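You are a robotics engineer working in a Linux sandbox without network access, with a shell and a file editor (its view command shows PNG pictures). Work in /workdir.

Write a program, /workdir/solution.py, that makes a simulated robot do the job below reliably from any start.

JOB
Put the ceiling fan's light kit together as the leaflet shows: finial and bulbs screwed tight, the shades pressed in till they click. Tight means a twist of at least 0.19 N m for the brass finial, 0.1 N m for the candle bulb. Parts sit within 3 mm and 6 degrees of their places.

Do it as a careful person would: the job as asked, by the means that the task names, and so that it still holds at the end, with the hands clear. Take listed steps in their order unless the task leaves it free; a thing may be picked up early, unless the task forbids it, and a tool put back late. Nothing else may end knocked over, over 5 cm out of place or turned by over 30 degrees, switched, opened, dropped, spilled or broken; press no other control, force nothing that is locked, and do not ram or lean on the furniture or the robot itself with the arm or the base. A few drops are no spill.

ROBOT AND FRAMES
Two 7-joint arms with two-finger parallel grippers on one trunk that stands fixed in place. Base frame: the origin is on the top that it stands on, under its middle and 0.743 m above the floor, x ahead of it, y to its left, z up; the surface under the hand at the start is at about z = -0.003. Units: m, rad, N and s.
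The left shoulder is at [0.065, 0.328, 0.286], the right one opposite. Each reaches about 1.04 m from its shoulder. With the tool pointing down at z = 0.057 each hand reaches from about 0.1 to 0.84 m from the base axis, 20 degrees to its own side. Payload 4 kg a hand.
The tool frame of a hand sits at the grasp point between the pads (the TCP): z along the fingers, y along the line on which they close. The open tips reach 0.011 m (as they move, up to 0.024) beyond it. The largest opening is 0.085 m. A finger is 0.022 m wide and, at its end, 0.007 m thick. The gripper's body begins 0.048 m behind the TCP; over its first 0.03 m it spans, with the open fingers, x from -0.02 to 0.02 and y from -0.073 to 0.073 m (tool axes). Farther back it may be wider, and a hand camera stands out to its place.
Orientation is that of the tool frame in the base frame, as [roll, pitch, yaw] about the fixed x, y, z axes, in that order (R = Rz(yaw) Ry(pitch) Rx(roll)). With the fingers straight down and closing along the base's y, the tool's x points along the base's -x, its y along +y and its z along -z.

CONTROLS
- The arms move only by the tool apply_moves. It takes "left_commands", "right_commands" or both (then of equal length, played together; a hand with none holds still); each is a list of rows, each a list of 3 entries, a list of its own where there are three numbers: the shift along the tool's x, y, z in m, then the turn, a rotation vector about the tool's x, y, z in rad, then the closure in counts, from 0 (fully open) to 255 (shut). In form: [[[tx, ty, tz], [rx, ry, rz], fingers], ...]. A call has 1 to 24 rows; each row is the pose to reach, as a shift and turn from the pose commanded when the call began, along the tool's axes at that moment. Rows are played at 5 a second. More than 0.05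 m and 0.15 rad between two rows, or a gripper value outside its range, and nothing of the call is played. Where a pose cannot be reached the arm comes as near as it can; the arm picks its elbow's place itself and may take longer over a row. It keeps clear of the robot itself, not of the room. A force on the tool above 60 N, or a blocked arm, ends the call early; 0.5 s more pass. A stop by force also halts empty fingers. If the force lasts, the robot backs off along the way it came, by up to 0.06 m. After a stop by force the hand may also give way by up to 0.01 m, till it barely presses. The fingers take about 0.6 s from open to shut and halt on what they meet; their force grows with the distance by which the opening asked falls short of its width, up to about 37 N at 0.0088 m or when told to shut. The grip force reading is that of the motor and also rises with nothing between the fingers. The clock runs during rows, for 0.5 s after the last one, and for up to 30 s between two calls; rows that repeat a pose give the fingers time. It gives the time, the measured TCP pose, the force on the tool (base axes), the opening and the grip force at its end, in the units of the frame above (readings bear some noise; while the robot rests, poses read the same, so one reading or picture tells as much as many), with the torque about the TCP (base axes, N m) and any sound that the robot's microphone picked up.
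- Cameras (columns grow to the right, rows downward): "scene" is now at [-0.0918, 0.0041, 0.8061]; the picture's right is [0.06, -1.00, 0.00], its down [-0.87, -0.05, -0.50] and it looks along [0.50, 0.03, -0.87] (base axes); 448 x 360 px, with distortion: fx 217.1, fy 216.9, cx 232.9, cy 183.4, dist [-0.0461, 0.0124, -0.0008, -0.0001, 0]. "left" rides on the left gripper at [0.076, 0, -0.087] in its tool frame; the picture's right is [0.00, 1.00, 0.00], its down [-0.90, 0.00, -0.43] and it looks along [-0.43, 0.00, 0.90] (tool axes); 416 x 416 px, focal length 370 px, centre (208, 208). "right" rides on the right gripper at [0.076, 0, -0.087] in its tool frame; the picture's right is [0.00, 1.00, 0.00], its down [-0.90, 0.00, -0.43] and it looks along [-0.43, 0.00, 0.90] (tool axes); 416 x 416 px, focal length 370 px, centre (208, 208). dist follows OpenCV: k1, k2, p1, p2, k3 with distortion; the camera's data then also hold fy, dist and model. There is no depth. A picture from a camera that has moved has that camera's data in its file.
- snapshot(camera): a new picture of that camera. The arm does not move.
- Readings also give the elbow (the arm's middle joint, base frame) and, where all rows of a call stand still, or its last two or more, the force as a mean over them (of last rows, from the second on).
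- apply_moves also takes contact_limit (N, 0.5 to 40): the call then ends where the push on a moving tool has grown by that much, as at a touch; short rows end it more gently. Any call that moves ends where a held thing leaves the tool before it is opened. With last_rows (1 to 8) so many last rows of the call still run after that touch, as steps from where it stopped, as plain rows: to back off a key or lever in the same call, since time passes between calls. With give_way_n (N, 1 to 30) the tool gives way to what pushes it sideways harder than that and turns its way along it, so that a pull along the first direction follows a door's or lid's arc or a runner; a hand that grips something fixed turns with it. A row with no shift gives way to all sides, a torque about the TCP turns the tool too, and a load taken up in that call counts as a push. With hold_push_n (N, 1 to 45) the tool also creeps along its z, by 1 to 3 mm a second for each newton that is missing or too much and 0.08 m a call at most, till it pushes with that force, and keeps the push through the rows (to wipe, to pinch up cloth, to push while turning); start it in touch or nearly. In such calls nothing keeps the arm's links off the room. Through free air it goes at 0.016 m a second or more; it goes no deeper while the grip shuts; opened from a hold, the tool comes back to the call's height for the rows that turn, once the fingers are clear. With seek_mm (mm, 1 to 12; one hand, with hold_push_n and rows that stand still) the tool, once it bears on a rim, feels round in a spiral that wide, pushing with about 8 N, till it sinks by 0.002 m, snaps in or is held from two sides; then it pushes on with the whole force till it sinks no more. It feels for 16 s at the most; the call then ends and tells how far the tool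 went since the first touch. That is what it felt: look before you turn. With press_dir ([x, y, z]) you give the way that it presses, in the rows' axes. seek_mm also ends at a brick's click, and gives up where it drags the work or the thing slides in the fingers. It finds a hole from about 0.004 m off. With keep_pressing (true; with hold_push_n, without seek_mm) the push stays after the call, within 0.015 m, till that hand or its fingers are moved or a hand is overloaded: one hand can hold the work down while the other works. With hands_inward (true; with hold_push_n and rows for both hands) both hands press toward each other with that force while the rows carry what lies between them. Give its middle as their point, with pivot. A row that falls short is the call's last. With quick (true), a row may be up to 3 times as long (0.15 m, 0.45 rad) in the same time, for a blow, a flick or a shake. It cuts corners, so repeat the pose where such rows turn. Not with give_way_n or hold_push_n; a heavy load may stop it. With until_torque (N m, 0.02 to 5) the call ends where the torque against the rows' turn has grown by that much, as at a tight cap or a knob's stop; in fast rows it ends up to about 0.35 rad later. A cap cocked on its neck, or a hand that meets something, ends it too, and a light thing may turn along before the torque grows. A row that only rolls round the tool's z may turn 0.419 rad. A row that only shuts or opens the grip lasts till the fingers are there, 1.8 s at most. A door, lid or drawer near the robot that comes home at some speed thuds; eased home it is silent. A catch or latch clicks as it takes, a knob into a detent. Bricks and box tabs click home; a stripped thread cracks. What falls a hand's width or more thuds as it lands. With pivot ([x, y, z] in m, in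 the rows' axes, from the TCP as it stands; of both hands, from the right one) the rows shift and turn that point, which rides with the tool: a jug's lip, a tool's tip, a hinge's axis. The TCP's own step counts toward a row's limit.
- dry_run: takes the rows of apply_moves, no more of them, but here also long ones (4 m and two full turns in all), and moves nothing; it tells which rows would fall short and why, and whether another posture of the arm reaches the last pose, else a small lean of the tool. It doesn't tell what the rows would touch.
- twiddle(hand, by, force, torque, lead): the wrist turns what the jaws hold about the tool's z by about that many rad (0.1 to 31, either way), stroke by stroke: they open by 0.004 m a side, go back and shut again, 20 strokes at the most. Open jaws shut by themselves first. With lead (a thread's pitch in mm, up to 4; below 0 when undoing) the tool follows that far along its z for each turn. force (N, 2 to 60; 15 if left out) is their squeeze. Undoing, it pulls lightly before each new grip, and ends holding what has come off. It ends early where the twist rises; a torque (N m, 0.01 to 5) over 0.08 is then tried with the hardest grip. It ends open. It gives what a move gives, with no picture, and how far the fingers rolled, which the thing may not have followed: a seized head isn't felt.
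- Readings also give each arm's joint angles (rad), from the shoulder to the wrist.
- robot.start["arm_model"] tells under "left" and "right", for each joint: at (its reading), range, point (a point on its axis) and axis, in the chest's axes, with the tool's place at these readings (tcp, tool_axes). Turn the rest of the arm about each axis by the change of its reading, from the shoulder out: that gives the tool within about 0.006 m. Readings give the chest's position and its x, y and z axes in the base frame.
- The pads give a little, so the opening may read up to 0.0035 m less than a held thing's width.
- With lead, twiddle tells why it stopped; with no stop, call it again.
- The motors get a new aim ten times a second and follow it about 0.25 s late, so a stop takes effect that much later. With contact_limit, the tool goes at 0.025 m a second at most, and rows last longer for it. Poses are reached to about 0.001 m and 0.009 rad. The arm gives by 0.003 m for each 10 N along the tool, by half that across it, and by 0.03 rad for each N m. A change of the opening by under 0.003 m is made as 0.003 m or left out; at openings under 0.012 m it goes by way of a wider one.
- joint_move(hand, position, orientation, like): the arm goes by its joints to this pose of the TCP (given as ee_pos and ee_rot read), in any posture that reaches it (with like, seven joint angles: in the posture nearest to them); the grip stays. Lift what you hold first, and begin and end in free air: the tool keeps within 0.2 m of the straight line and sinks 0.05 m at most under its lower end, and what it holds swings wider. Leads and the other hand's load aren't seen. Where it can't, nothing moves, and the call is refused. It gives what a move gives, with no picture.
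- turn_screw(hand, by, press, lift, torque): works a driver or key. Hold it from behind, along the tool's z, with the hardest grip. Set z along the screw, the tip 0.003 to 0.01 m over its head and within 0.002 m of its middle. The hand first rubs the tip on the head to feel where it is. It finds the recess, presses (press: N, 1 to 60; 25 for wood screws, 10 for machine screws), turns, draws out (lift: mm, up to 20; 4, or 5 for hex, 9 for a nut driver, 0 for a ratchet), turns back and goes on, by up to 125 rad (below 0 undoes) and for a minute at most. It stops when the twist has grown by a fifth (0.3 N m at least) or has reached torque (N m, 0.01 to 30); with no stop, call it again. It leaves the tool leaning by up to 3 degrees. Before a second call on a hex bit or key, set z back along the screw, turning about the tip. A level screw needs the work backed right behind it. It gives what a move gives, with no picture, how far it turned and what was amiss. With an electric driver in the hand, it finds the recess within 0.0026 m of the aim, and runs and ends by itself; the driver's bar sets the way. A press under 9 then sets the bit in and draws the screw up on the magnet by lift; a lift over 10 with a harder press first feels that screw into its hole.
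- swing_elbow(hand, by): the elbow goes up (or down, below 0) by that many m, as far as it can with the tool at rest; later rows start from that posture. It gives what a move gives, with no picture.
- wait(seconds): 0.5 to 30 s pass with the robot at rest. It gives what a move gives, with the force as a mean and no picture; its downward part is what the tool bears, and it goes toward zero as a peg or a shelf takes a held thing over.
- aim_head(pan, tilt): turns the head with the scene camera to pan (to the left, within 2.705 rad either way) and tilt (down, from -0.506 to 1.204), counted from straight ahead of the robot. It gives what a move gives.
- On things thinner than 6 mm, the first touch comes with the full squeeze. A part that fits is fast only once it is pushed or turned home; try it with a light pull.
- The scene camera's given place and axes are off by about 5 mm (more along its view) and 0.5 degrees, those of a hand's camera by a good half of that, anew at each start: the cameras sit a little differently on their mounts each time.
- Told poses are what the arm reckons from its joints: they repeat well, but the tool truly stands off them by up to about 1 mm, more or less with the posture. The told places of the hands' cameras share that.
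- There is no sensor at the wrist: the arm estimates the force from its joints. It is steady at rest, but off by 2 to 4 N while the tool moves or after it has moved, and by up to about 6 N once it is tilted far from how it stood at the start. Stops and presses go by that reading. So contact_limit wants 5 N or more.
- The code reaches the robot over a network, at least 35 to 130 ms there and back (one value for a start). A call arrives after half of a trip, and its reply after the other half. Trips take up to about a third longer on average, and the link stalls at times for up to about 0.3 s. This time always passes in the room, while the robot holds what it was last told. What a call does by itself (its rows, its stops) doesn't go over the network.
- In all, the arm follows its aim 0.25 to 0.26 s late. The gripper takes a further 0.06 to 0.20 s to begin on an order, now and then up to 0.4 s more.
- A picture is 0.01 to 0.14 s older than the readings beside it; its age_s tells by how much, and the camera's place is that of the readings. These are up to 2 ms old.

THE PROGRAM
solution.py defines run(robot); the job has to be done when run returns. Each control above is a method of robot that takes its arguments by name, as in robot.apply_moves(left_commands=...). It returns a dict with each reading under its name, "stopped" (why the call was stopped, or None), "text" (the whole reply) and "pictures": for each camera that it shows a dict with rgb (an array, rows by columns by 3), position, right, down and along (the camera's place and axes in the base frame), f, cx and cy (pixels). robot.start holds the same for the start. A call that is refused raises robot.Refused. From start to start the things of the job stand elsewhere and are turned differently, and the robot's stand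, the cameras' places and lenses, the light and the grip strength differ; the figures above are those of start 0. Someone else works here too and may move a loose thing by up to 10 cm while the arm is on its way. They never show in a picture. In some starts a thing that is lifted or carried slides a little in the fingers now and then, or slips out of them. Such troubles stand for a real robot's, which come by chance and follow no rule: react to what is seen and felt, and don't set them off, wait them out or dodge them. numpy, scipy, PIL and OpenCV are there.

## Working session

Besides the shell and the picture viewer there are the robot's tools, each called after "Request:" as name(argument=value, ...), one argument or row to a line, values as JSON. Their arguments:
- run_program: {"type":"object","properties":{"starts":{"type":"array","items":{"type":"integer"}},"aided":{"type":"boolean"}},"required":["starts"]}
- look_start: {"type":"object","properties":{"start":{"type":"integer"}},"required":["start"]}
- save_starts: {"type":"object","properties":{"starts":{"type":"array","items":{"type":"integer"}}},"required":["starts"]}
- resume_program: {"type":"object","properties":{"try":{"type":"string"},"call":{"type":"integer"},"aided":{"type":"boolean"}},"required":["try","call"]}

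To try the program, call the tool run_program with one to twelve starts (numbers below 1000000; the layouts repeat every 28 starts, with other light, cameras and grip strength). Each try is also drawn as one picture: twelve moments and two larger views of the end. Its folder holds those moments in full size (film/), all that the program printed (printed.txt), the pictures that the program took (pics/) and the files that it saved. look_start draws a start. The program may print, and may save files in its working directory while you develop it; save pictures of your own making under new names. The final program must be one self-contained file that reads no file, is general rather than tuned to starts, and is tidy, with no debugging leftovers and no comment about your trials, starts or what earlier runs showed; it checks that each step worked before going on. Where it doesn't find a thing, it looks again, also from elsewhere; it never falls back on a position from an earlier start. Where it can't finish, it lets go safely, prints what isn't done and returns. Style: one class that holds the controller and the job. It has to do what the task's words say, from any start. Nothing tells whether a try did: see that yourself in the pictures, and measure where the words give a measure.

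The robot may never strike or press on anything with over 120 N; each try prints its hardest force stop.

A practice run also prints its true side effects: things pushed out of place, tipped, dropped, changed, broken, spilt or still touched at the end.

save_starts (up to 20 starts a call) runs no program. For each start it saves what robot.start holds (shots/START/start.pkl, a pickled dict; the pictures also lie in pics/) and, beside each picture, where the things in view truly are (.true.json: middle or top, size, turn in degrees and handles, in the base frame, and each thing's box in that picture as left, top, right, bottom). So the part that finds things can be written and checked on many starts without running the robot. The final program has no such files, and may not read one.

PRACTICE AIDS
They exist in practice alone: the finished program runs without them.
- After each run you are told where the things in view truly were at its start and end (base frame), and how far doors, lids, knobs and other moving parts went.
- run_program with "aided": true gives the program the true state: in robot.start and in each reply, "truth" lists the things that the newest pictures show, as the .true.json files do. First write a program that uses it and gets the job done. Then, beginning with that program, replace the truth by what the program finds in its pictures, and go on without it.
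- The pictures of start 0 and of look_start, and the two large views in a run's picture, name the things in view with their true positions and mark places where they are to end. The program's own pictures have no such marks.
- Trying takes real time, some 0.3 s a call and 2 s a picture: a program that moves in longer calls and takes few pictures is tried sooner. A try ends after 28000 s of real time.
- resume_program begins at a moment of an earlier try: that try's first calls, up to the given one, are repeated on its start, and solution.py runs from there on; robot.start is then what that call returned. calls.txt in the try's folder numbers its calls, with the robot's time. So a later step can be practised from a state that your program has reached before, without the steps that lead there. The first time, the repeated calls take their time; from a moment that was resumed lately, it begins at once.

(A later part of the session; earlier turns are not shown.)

View /workdir/tmp/v.png

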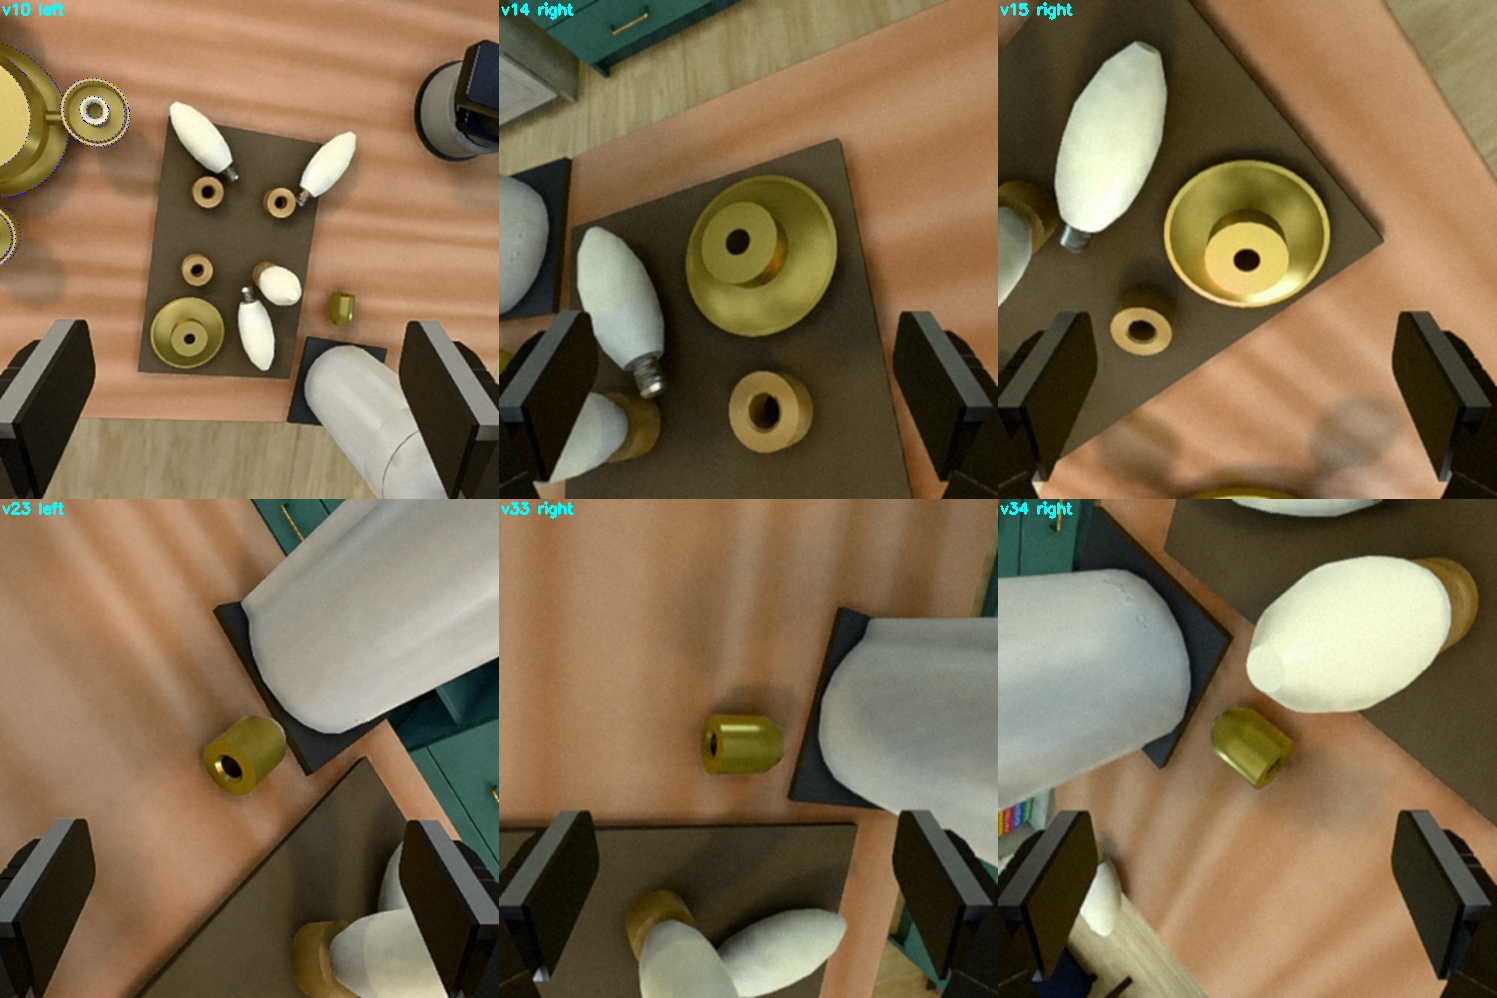

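```bash
cd /workdir && cat src/a_head.py src/b_arm.py
```

```text
Shade pinch (tool tilted 14deg w/ flare, TCP at rim height-2mm, mid-wall r=.0385*s/.984) holds upright; width reads .0041. Seated centre z .082 (s .984, table -.002); on cup rim .092. 29 N via inner-side pinch didn't tip fitter.
Sounds come as reply['heard'] (e.g. 'thud'). 'left_mean force' key exists for still rows. Rows are relative to COMMANDED pose (kept between calls unless stopped); after a press commanded is deeper than measured.
One-sided pinch press up to 44 N: NO click, no retention (1 mm reversible step at 19 N).
SHADE CLICK: release shade, press both sides of rim with fingertips (opening .076 at s=.984, vertical, TCP z .1377 at touch, rim z .1235) -> heard 'snap' at 23 N, 1 mm step. ~1.8 N per mm commanded.
Straight-poke capture only ~1-1.5 mm for cover/finial/bulb. Rim->seated depth: cover 34mm, finial 5mm, bulb 8.3mm. Released on rim => falls (floor!). Fitter didn't tip at 48 N on a socket (self-locking by finger friction).
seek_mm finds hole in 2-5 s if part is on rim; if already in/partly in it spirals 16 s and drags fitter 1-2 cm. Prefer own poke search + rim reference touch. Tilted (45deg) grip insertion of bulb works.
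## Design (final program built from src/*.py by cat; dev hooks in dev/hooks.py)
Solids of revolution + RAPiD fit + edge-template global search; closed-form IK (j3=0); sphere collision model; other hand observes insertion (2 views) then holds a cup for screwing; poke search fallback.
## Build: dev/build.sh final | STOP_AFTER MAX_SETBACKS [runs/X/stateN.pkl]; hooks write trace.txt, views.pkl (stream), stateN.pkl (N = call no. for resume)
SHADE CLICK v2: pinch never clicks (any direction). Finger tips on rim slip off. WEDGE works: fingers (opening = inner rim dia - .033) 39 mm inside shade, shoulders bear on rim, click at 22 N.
"""Puts a ceiling fan's light kit together: cover, finial, four bulbs, four shades.

Every part is a solid of revolution, and is found by matching its outline to the edges in
the hands' pictures. One hand fetches a part and sets it in while the other watches. Then
one hand holds the fitter while the other screws, or a hand presses till the click.
"""
import contextlib
import itertools
from types import SimpleNamespace as Record

import cv2
import numpy as np
from scipy.sparse.csgraph import dijkstra
from scipy.spatial.distance import cdist
from scipy.spatial.transform import Rotation

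HANDS = ('left', 'right')
OTHER = {'left': 'right', 'right': 'left'}
UP = np.array([0.0, 0.0, 1.0])
DOWN_AXES = np.array([[0.0, 1, 0], [1, 0, 0], [0, 0, -1]])
NO_BALLS = np.zeros((0, 4))

# Sections as (radius, height) in mm for a kit of scale 1, from below outward, up and inward.
SECTION = {name: np.array(points) / 1000 for name, points in {
    'hub': [(0, 0), (66.1, 0), (66.1, 6.9), (51.7, 12), (51.7, 37.5), (44.4, 47.7), (4, 47.7), (4, 83.7),
            (0, 83.7)],
    'cup': [(0, 39), (26.2, 39), (26.2, 53.7), (23.9, 53.7), (22.2, 50.8), (22.2, 41), (10.8, 41),
            (10.8, 63.7), (5.9, 63.7), (5.9, 48), (0, 48)],
    'cover': [(5, 0), (35.9, 0), (35.9, 2.9), (33, 6), (16.9, 11), (16.9, 21.7), (5.2, 21.7), (5.2, 0)],
    'finial': [(0, 13), (4.6, 13), (4.6, 0), (12.9, 0), (12.9, 21.3), (11.7, 26.9), (8.3, 31.9),
               (3.9, 34.9), (0, 34.9)],
    'bulb': [(0, 0), (5.4, 0), (5.4, 14.9), (8.8, 14.9), (14, 26.8), (15.6, 37), (16, 47.9), (15.3, 59.7),
             (10.8, 74.9), (3.7, 85.8), (0, 85.8)],
    'shade': [(18, 0), (21.2, 0), (21.2, 15.4), (28, 24.3), (33.9, 34.6), (36.9, 62.3), (43.4, 83.8),
              (39.6, 83.8), (34.5, 62), (31, 34), (17.8, 15), (17.8, 0)],
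    'holder': [(6, 0), (13.5, 0), (13.5, 16.4), (6.1, 16.4), (6.1, 0)],
    'column': [(0, 0), (47, 0), (47, 170), (70, 230), (70, 330), (0, 330)],
    'mast': [(0, 0), (62, 0), (62, 25), (45, 30), (45, 250), (20, 900), (0, 900)],
}.items()}
CUP_CIRCLE = 0.0942
SHADE_MOUTH = 0.0396
LEAFLET = np.array([[-0.21, 0, 0.003], [0.21, 0, 0.003], [0.21, -0.148, 0.26], [-0.21, -0.148, 0.26]])
LEAFLET_STAND = np.array([(0, 0), (-0.152, 0.265), (-0.195, 0), (0, 0)])

# The leaflet's steps: each kind of part with its seats, the stud (None) or the cups.
SEATS = {'cover': [None], 'finial': [None], 'bulb': range(4), 'shade': range(4)}
# How high over the fitter's foot a part's lower end is: where it first may touch, on the
# seat's rim, dropped in, and home.
RISE = {'cover': Record(top=0.0837, rim=0.056, dropped=0.0477, home=0.0477),
        'finial': Record(top=0.0837, rim=0.0837, dropped=0.0788, home=0.0694),
        'bulb': Record(top=0.0637, rim=0.0637, dropped=0.0554, home=0.049),
        'shade': Record(top=0.135, rim=0.052, dropped=0.0432, home=0.0422)}
THREAD = {'finial': 0.0015, 'bulb': 0.0025}
# Where the pads meet a part (radius, height), how thick it is there, how its wall flares, and
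# by how many degrees the hand may lean off the part's axis.
GRIP = {'cover': Record(out=0, up=0.0175, width=0.0338, flare=0, leans=(0, 15, 30, 45)),
        'finial': Record(out=0, up=0.014, width=0.0258, flare=0, leans=(0, 20, 35, 45, 55, 65, 75, 90, 115)),
        'bulb': Record(out=0, up=0.048, width=0.032, flare=0, leans=(0, 20, 35, 45, 55, 65, 75, 90, 115)),
        'shade': Record(out=0.0383, up=0.073, width=0.004, flare=0.245, leans=range(-90, 91, 15))}
# Places on a pad: across it, and back from the finger's tip.
PAD_SPOTS = np.array([(0, 0.005), (0, 0.0065), (0, 0.008), (0, 0.011), (0, 0.015), (0.003, 0.008),
                      (-0.003, 0.008), (0.0045, 0.0065), (-0.0045, 0.0065), (0.006, 0.005), (-0.006, 0.005)])

# How far a first guess may be off along and about a thing's own axes, in m and rad.
SPREAD = {'fitter': [0.01, 0.01, 0.001, 0, 0, 0.1], 'leaflet': [0.02, 0.02, 0.002, 0, 0, 0.1],
          'holder': [0.005, 0.005, 0.001, 0, 0, 0], 'cover': [0.005, 0.005, 0.004, 0.05, 0.05, 0],
          'finial': [0.004, 0.004, 0.004, 0.2, 0.2, 0], 'bulb': [0.005, 0.005, 0.005, 0.2, 0.2, 0],
          'shade': [0.005, 0.005, 0.004, 0.1, 0.1, 0]}
SEEN = 0.45
SEARCH_SPOTS = np.array([(0.2, 0.2, 0), (0.8, 0.2, 0), (0.5, 0.2, 0), (0.2, -0.1, 0), (0.8, -0.1, 0),
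                         (0.5, -0.05, 0), (0.05, 0.15, 0)])

OPEN = 0.085
PADS = 30
KNUCKLE = (0.019, 0.041)
ROOM = 0.025
ALOFT = 0.27
CEILING = 0.65
BACK = 0.06
CARRY = 0.165
TOUCH = 7
HARDEST = 44
TIGHT = 0.45
STROKE = 5.0
JOINT_WEIGHTS = np.array([1, 1, 1, 0.7, 0.35, 0.4, 0.15])
CAMERA_AT = np.array([0.076, 0, -0.087])
CAMERA_AXES = np.array([[0, -0.9026, -0.4305], [1, 0, 0], [0, -0.4305, 0.9026]])


def unit(v):
    return v / (np.linalg.norm(v, axis=-1, keepdims=True) + 1e-12)


def turn(vector):
    return Rotation.from_rotvec(vector).as_matrix()


def rotation_vector(matrix):
    return Rotation.from_matrix(matrix).as_rotvec()


def level(angle):
    return np.stack([np.cos(angle), np.sin(angle), np.zeros_like(angle, float)], -1)


def frame(z, x):
    """Axes with the given z, and with x as near to the given one as can be."""
    z = unit(z)
    x = unit(x - z * (z @ x))
    return np.column_stack([x, np.cross(z, x), z])


def around(count):
    return np.arange(count) * 2 * np.pi / count


def spins(count):
    return turn(np.outer(around(count), UP))


def righting(axis):
    """The shortest turn that sets an axis upright."""
    return turn(unit(np.cross(axis, UP)) * np.arccos(np.clip(axis[2], -1, 1)))


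def beyond(polygon, x, y):
    """How far points lie outside a polygon; below zero inside. A side at x = 0 may be left out."""
    (x0, y0), (dx, dy) = polygon[:-1].T[..., None], np.diff(polygon, axis=0).T[..., None]
    x, y = x - x0, y - y0
    share = np.clip((x * dx + y * dy) / (dx * dx + dy * dy), 0, 1)
    crossings = np.sum(((y < 0) != (y < dy)) & ((x * dy < y * dx) == (dy > 0)), 0)
    return np.sqrt(np.min((x - share * dx) ** 2 + (y - share * dy) ** 2, 0)) * (1 - 2 * (crossings % 2))


def tip_reach(width):
    """How far the finger tips reach beyond the TCP at this opening."""
    return np.sqrt(0.0571 ** 2 - (width / 2 - 0.0054) ** 2) - 0.0324


def hand_balls(width):
    """Balls (x, y, z, radius in the tool frame) that stand for a hand; the pads come first."""
    tip, half = tip_reach(width), width / 2
    balls = [(x, side * (half + 0.0035), tip - z, 0.0035) for side in (-1, 1)
             for x in (-0.008, 0, 0.008) for z in (0.003, 0.011, 0.019, 0.027, 0.035)]
    for side in (-1, 1):
        balls += [(0, side * (half + 0.011), tip - 0.036, 0.011),
                  (0, side * (half + 0.018), tip - 0.052, 0.017),
                  (0, side * (0.04 + width / 6), -0.068, 0.022)]
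    return np.array(balls + [(0, 0, -0.076, 0.028), (0, 0, -0.11, 0.045), (0, 0, -0.16, 0.047),
                             (0.076, 0, -0.095, 0.033), (0.055, 0, -0.13, 0.03)])


class LightKit:
    """The controller and the job. A step that goes wrong raises RuntimeError and is tried anew."""

    def __init__(self, robot):
        self.robot, self.now = robot, robot.start
        self.arms = {hand: self.stretched_arm(hand) for hand in HANDS}
        self.closure = {hand: 0 for hand in HANDS}
        self.held = {hand: None for hand in HANDS}
        self.claimed = {hand: NO_BALLS for hand in HANDS}
        self.trail = {hand: [] for hand in HANDS}
        self.mount = {hand: np.zeros(6) for hand in HANDS}
        self.scale, self.table, self.floor = 1.0, 0.0, ALOFT
        self.fixed = [self.thing('mast', np.zeros(3), np.eye(3))]
        self.fixed += [self.thing('column', arm.base * [1, 1, 0], np.eye(3)) for arm in self.arms.values()]
        self.fitter, self.leaflet, self.loose, self.mounted, self.done = None, None, [], {}, set()
        self.hints, self.clicked = [], False
        self.random = np.random.default_rng(0)

    # ------------------------------------------------------------------ readings and moves

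    def call(self, control, **arguments):
        self.now = getattr(self.robot, control)(**arguments)
        self.clicked |= any(word in str(self.now.get('heard')) for word in ('snap', 'click'))
        return self.now['stopped']

    def pose(self, hand):
        return np.array(self.now[hand + '_ee_pos']), Rotation.from_euler('xyz', self.now[hand + '_ee_rot']).as_matrix()

    def joints(self, hand):
        return np.array(self.now[hand + '_joint angles'])

    def opening(self, hand):
        return self.now[hand + '_gripper_width']

    def play(self, hand, shifts, twists, **limits):
        rows = [[shift.tolist(), twist.tolist(), self.closure[hand]] for shift, twist in zip(shifts, twists)]
        return self.call('apply_moves', **{hand + '_commands': rows}, **limits)

    def grip(self, hand, width):
        closure = int(np.clip(round(255 * (1 - width / OPEN)), 0, 255))
        if closure != self.closure[hand]:
            self.closure[hand] = closure
            self.play(hand, np.zeros((2, 3)), np.zeros((2, 3)))

    def move(self, hand, p, R, step=0.03, **limits):
        """Takes the tool straight to a pose; with limits, tells whether they stopped it."""
        here, axes = self.pose(hand)
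        shift, twist = axes.T @ (p - here), rotation_vector(axes.T @ R)
        count = int(np.clip(np.ceil(max(np.linalg.norm(shift) / step, np.linalg.norm(twist) / 0.12)), 1, 24))
        shares = np.arange(1, count + 1)[:, None] / count
        stopped = self.play(hand, shares * shift, shares * twist, **limits)
        self.check_grip(hand)
        if stopped and not limits:
            raise RuntimeError(f'the {hand} arm was stopped: {stopped}')
        return stopped

    def check_grip(self, hand):
        part = self.held[hand]
        if part and abs(self.opening(hand) / (GRIP[part.kind].width * self.scale) - 1) > 0.25:
            if part.kind != 'shade' or not 0.0015 < self.opening(hand) < 0.012:
                self.held[hand] = None
                self.hints.append(self.pose(hand)[0])
                raise RuntimeError(f'the {part.kind} is not between the fingers')

    # ------------------------------------------------------------------ the arms' geometry

    def stretched_arm(self, hand):
        """An arm's joint axes and links with all its joints at zero, when it points straight up."""
        model = {key: np.array(value) for key, value in self.now['arm_model'][hand].items()}
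        R, axes, links = np.eye(3), [], []
        for at, axis, link in zip(model['at'], model['axis'], np.diff(np.vstack([model['point'], model['tcp']]), axis=0)):
            R = R @ turn(-at * axis)
            axes.append(np.round(R @ axis))
            links.append(R @ link)
        return Record(base=model['point'][0] + self.now['chest position'], axes=np.array(axes),
                      links=np.array(links), tool=R @ model['tool_axes'].T, ranges=model['range'])

    def links(self, hand, q):
        """For each posture, the places of the joints and the TCP, and the tool's axes."""
        arm = self.arms[hand]
        R, points = np.eye(3), [np.tile(arm.base, (len(q), 1))]
        for angles, axis, link in zip(q.T, arm.axes, arm.links):
            R = R @ turn(np.outer(angles, axis))
            points.append(points[-1] + R @ link)
        return np.stack(points, 1), R @ arm.tool

    def postures(self, hand, p, R):
        """For each pose, the two postures with the elbow up: the wrist bent one way and the other."""
        arm = self.arms[hand]
        neck, upper, fore, wrist = np.add.reduceat(arm.links[:, 2], [0, 1, 3, 5])
        x, y, z = (p - wrist * R[..., 2] - arm.base - neck * UP).T
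        elbow = np.arccos(np.clip((x * x + y * y + z * z - upper ** 2 - fore ** 2) / (2 * upper * fore), -1, 1))
        swing = np.arctan2(y, x)
        lean = np.arctan2(np.hypot(x, y), z) - np.arctan2(fore * np.sin(elbow), upper + fore * np.cos(elbow))
        rest = turn(np.outer(-lean - elbow, [0, 1, 0])) @ turn(np.outer(-swing, UP)) @ R @ arm.tool.T
        return arm.axes.sum(1) * np.array([
            np.column_stack([swing, lean, 0 * x, elbow, np.arctan2(way * rest[:, 1, 2], way * rest[:, 0, 2]),
                             way * np.arccos(np.clip(rest[:, 2, 2], -1, 1)),
                             np.arctan2(way * rest[:, 2, 1], -way * rest[:, 2, 0])]) for way in (1, -1)])

    def leeway(self, hand, q):
        """How far each posture keeps from the joints' ends and from a stretched elbow."""
        low, high = self.arms[hand].ranges.T
        return np.minimum(np.minimum(q - low, high - q).min(-1), q[..., 3] - 0.25)

    def arm_balls(self, hand, q, width, load=None):
        """For each posture, balls that stand for the hand, what it holds and the arm."""
        joints, R = self.links(hand, q)
        local = hand_balls(width)
        for section, p, axes in self.solids(load) if load else []:
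            skin = (section[:, :1, None] * level(around(6)) + section[:, 1:, None] * UP).reshape(-1, 3)
            local = np.vstack([local, np.column_stack([p + skin @ axes.T, np.full(len(skin), 0.004)])])
        points, radii = [joints[:, 7:] + np.einsum('nij,bj->nbi', R, local[:, :3])], [local[:, 3]]
        for first, last, shares, sizes in ((1, 3, (0.42, 0.6, 0.8, 1), (0.06, 0.055, 0.07, 0.08)),
                                           (3, 5, (0.25, 0.5, 0.75, 1), (0.065, 0.05, 0.05, 0.065)),
                                           (5, 7, (0.17, 0.33), (0.055, 0.045))):
            points.append(joints[:, [first]] + np.array(shares)[:, None] * (joints[:, [last]] - joints[:, [first]]))
            radii.append(sizes)
        return np.dstack([np.hstack(points), np.tile(np.concatenate(radii), (len(q), 1))])

    def standing_balls(self, hand, load=None):
        return self.arm_balls(hand, self.joints(hand)[None], self.opening(hand), load)[0]

    def clearance(self, hand, q, width, load=None, alone=False):
        """For each posture, how far each ball keeps from the room, the things and, unless alone, the other arm."""
        balls, joints = self.arm_balls(hand, q, width, load), self.links(hand, q)[0]
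        ground = np.interp(balls[..., 1], [-0.36, -0.28, 0.55, 0.7], [ALOFT, self.floor, self.floor, ALOFT])
        gap = np.minimum(self.gaps(balls, self.things()), balls[..., 2] - balls[..., 3] - ground)
        upper_arm = np.linspace(joints[:, 1], joints[:, 3], 6, axis=1)
        gap[:, -1] = np.minimum(gap[:, -1], np.linalg.norm(upper_arm - joints[:, 7:], axis=2).min(1) - 0.135)
        if not alone:
            other = np.vstack([self.standing_balls(OTHER[hand], self.held[OTHER[hand]]), self.claimed[OTHER[hand]]])
            apart = (cdist(balls.reshape(-1, 4)[:, :3], other[:, :3]) - other[:, 3]).min(1)
            gap = np.minimum(gap, apart.reshape(gap.shape) - balls[..., 3] - 0.01)
        return gap

    def stances(self, hand, stops, R, width, alone=True, overlap=0.0):
        """Rates tool axes with which the hand is to pass straight through some stops.

        Gives for each the posture at its first stop, and its merit: 0 at best, and minus
        infinity where it can't be done. The pads may seem to overlap things by that much.
        """
        q = np.array([self.postures(hand, np.broadcast_to(p, (len(R), 3)), R) for p in stops])
        leeway = self.leeway(hand, q).min(0)
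        able = (leeway > 0.12) & (np.ptp(q, axis=0).max(-1) < 1.2)
        merit = np.full(able.shape, -np.inf)
        if able.any():
            gap = np.min([self.clearance(hand, at[able], width, alone=alone) for at in q], 0)
            clear = (gap[:, :PADS].min(1) > -overlap) & (gap[:, PADS:].min(1) > 0.001)
            merit[able] = np.where(clear, 100 * (gap[:, PADS + 7:].min(1) - ROOM), -np.inf)
        merit -= 5 * np.maximum(0.5 - leeway, 0) + 10 * np.maximum(0.4 - np.abs(q[..., 5]).min(0), 0)
        merit -= 0.5 * np.linalg.norm((q[0] - self.joints(hand)) * JOINT_WEIGHTS, axis=-1)
        return q[0][merit.argmax(0), np.arange(len(R))], merit.max(0)

    # ------------------------------------------------------------------ ways through the air

    def route(self, hand, goal, room):
        """Postures through which the arm gets to the goal with that much room to spare, if any."""
        def gaps(q):
            return np.minimum(self.clearance(hand, q, self.opening(hand), self.held[hand]).min(1), room)

        def passable(one, two):
            count = 3 + int(np.abs((nodes[one] - nodes[two]) * JOINT_WEIGHTS).sum() / 0.04)
            gap = gaps(np.linspace(nodes[one], nodes[two], count))
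            return gap.min() > min(gap[0], gap[-1]) - 0.004

        ends = np.array([self.joints(hand), goal])
        joints, R = self.links(hand, ends)
        vias = [self.postures(hand, joints[:, 7] + lift * UP - back * R[..., 2], R).reshape(-1, 7)
                for lift, back in ((0.05, 0), (0.12, 0), (0.22, 0), (0.03, 0.07), (0.1, 0.1))]
        vias.append(np.linspace(*ends, 150) + self.random.normal(size=(150, 7)) * [0.4, 0.35, 0, 0.35, 0.5, 0.5, 0.7])
        vias = np.vstack(vias + self.trail[hand][-12:])
        vias = vias[(self.leeway(hand, vias) > 0.1) & (self.links(hand, vias)[0][:, 7, 2] < CEILING)]
        nodes = np.vstack([ends, vias[gaps(vias) > room - 0.004]])
        costs, passed = cdist(nodes * JOINT_WEIGHTS, nodes * JOINT_WEIGHTS) + 0.2, set()
        for _ in range(600):
            lengths, onward = dijkstra(costs, indices=1, return_predecessors=True)
            if np.isinf(lengths[0]):
                break
            path = [0]
            while path[-1] != 1 and ((path[-1], onward[path[-1]]) in passed or passable(path[-1], onward[path[-1]])):
                passed.add((path[-1], onward[path[-1]]))
                path.append(onward[path[-1]])
            if path[-1] == 1:
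                return list(nodes[path[1:]])
            costs[path[-1], onward[path[-1]]] = costs[onward[path[-1]], path[-1]] = np.inf
        return []

    def swing(self, hand, goal, halvings=3):
        """Moves the joints evenly to a posture, in legs on which the tool goes nearly straight.

        Tells whether the robot would go that way.
        """
        q = np.linspace(self.joints(hand), goal, 9)
        joints, R = self.links(hand, q)
        tcp = joints[:, 7]
        sinks = min(tcp[0, 2], tcp[-1, 2]) - tcp[:, 2].min()
        strays = np.linalg.norm(tcp - np.linspace(tcp[0], tcp[-1], 9), axis=1).max()
        if not halvings or sinks < 0.035 and strays < 0.15:
            with contextlib.suppress(self.robot.Refused):
                stopped = self.call('joint_move', hand=hand, position=tcp[-1].tolist(), like=goal.tolist(),
                                    orientation=Rotation.from_matrix(R[-1]).as_euler('xyz').tolist())
                self.check_grip(hand)
                if stopped:
                    raise RuntimeError(f'the {hand} arm was stopped: {stopped}')
                return True
        return halvings > 0 and self.swing(hand, q[4], halvings - 1) and self.swing(hand, goal, halvings - 1)

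    def travel(self, hand, goals, merits=(0,)):
        """Goes to the best of the postures to which there is a way, and tells which that is."""
        choices = [choice for choice in np.argsort(merits)[::-1] if np.isfinite(merits[choice])]
        for choice, room in zip(itertools.cycle(choices), np.linspace(ROOM, ROOM / 2, 6)):
            way = self.route(hand, goals[choice], room)
            self.trail[hand] += way
            if way and all(self.swing(hand, posture) for posture in way):
                return choice
        raise RuntimeError(f'there is no clear way for the {hand} arm')

    def park(self, hand):
        """Takes an arm up and out to its own side."""
        arm = self.arms[hand]
        rest = np.array([0.55 * np.sign(arm.base[1]), -0.1, 0, 1.5, 0, 1.6, 0]) * arm.axes.sum(1)
        rest[6] = np.clip(self.joints(hand)[6], -2, 2)
        self.claimed[hand] = NO_BALLS
        if np.abs(self.joints(hand) - rest).max() > 0.2:
            self.travel(hand, [rest])
```

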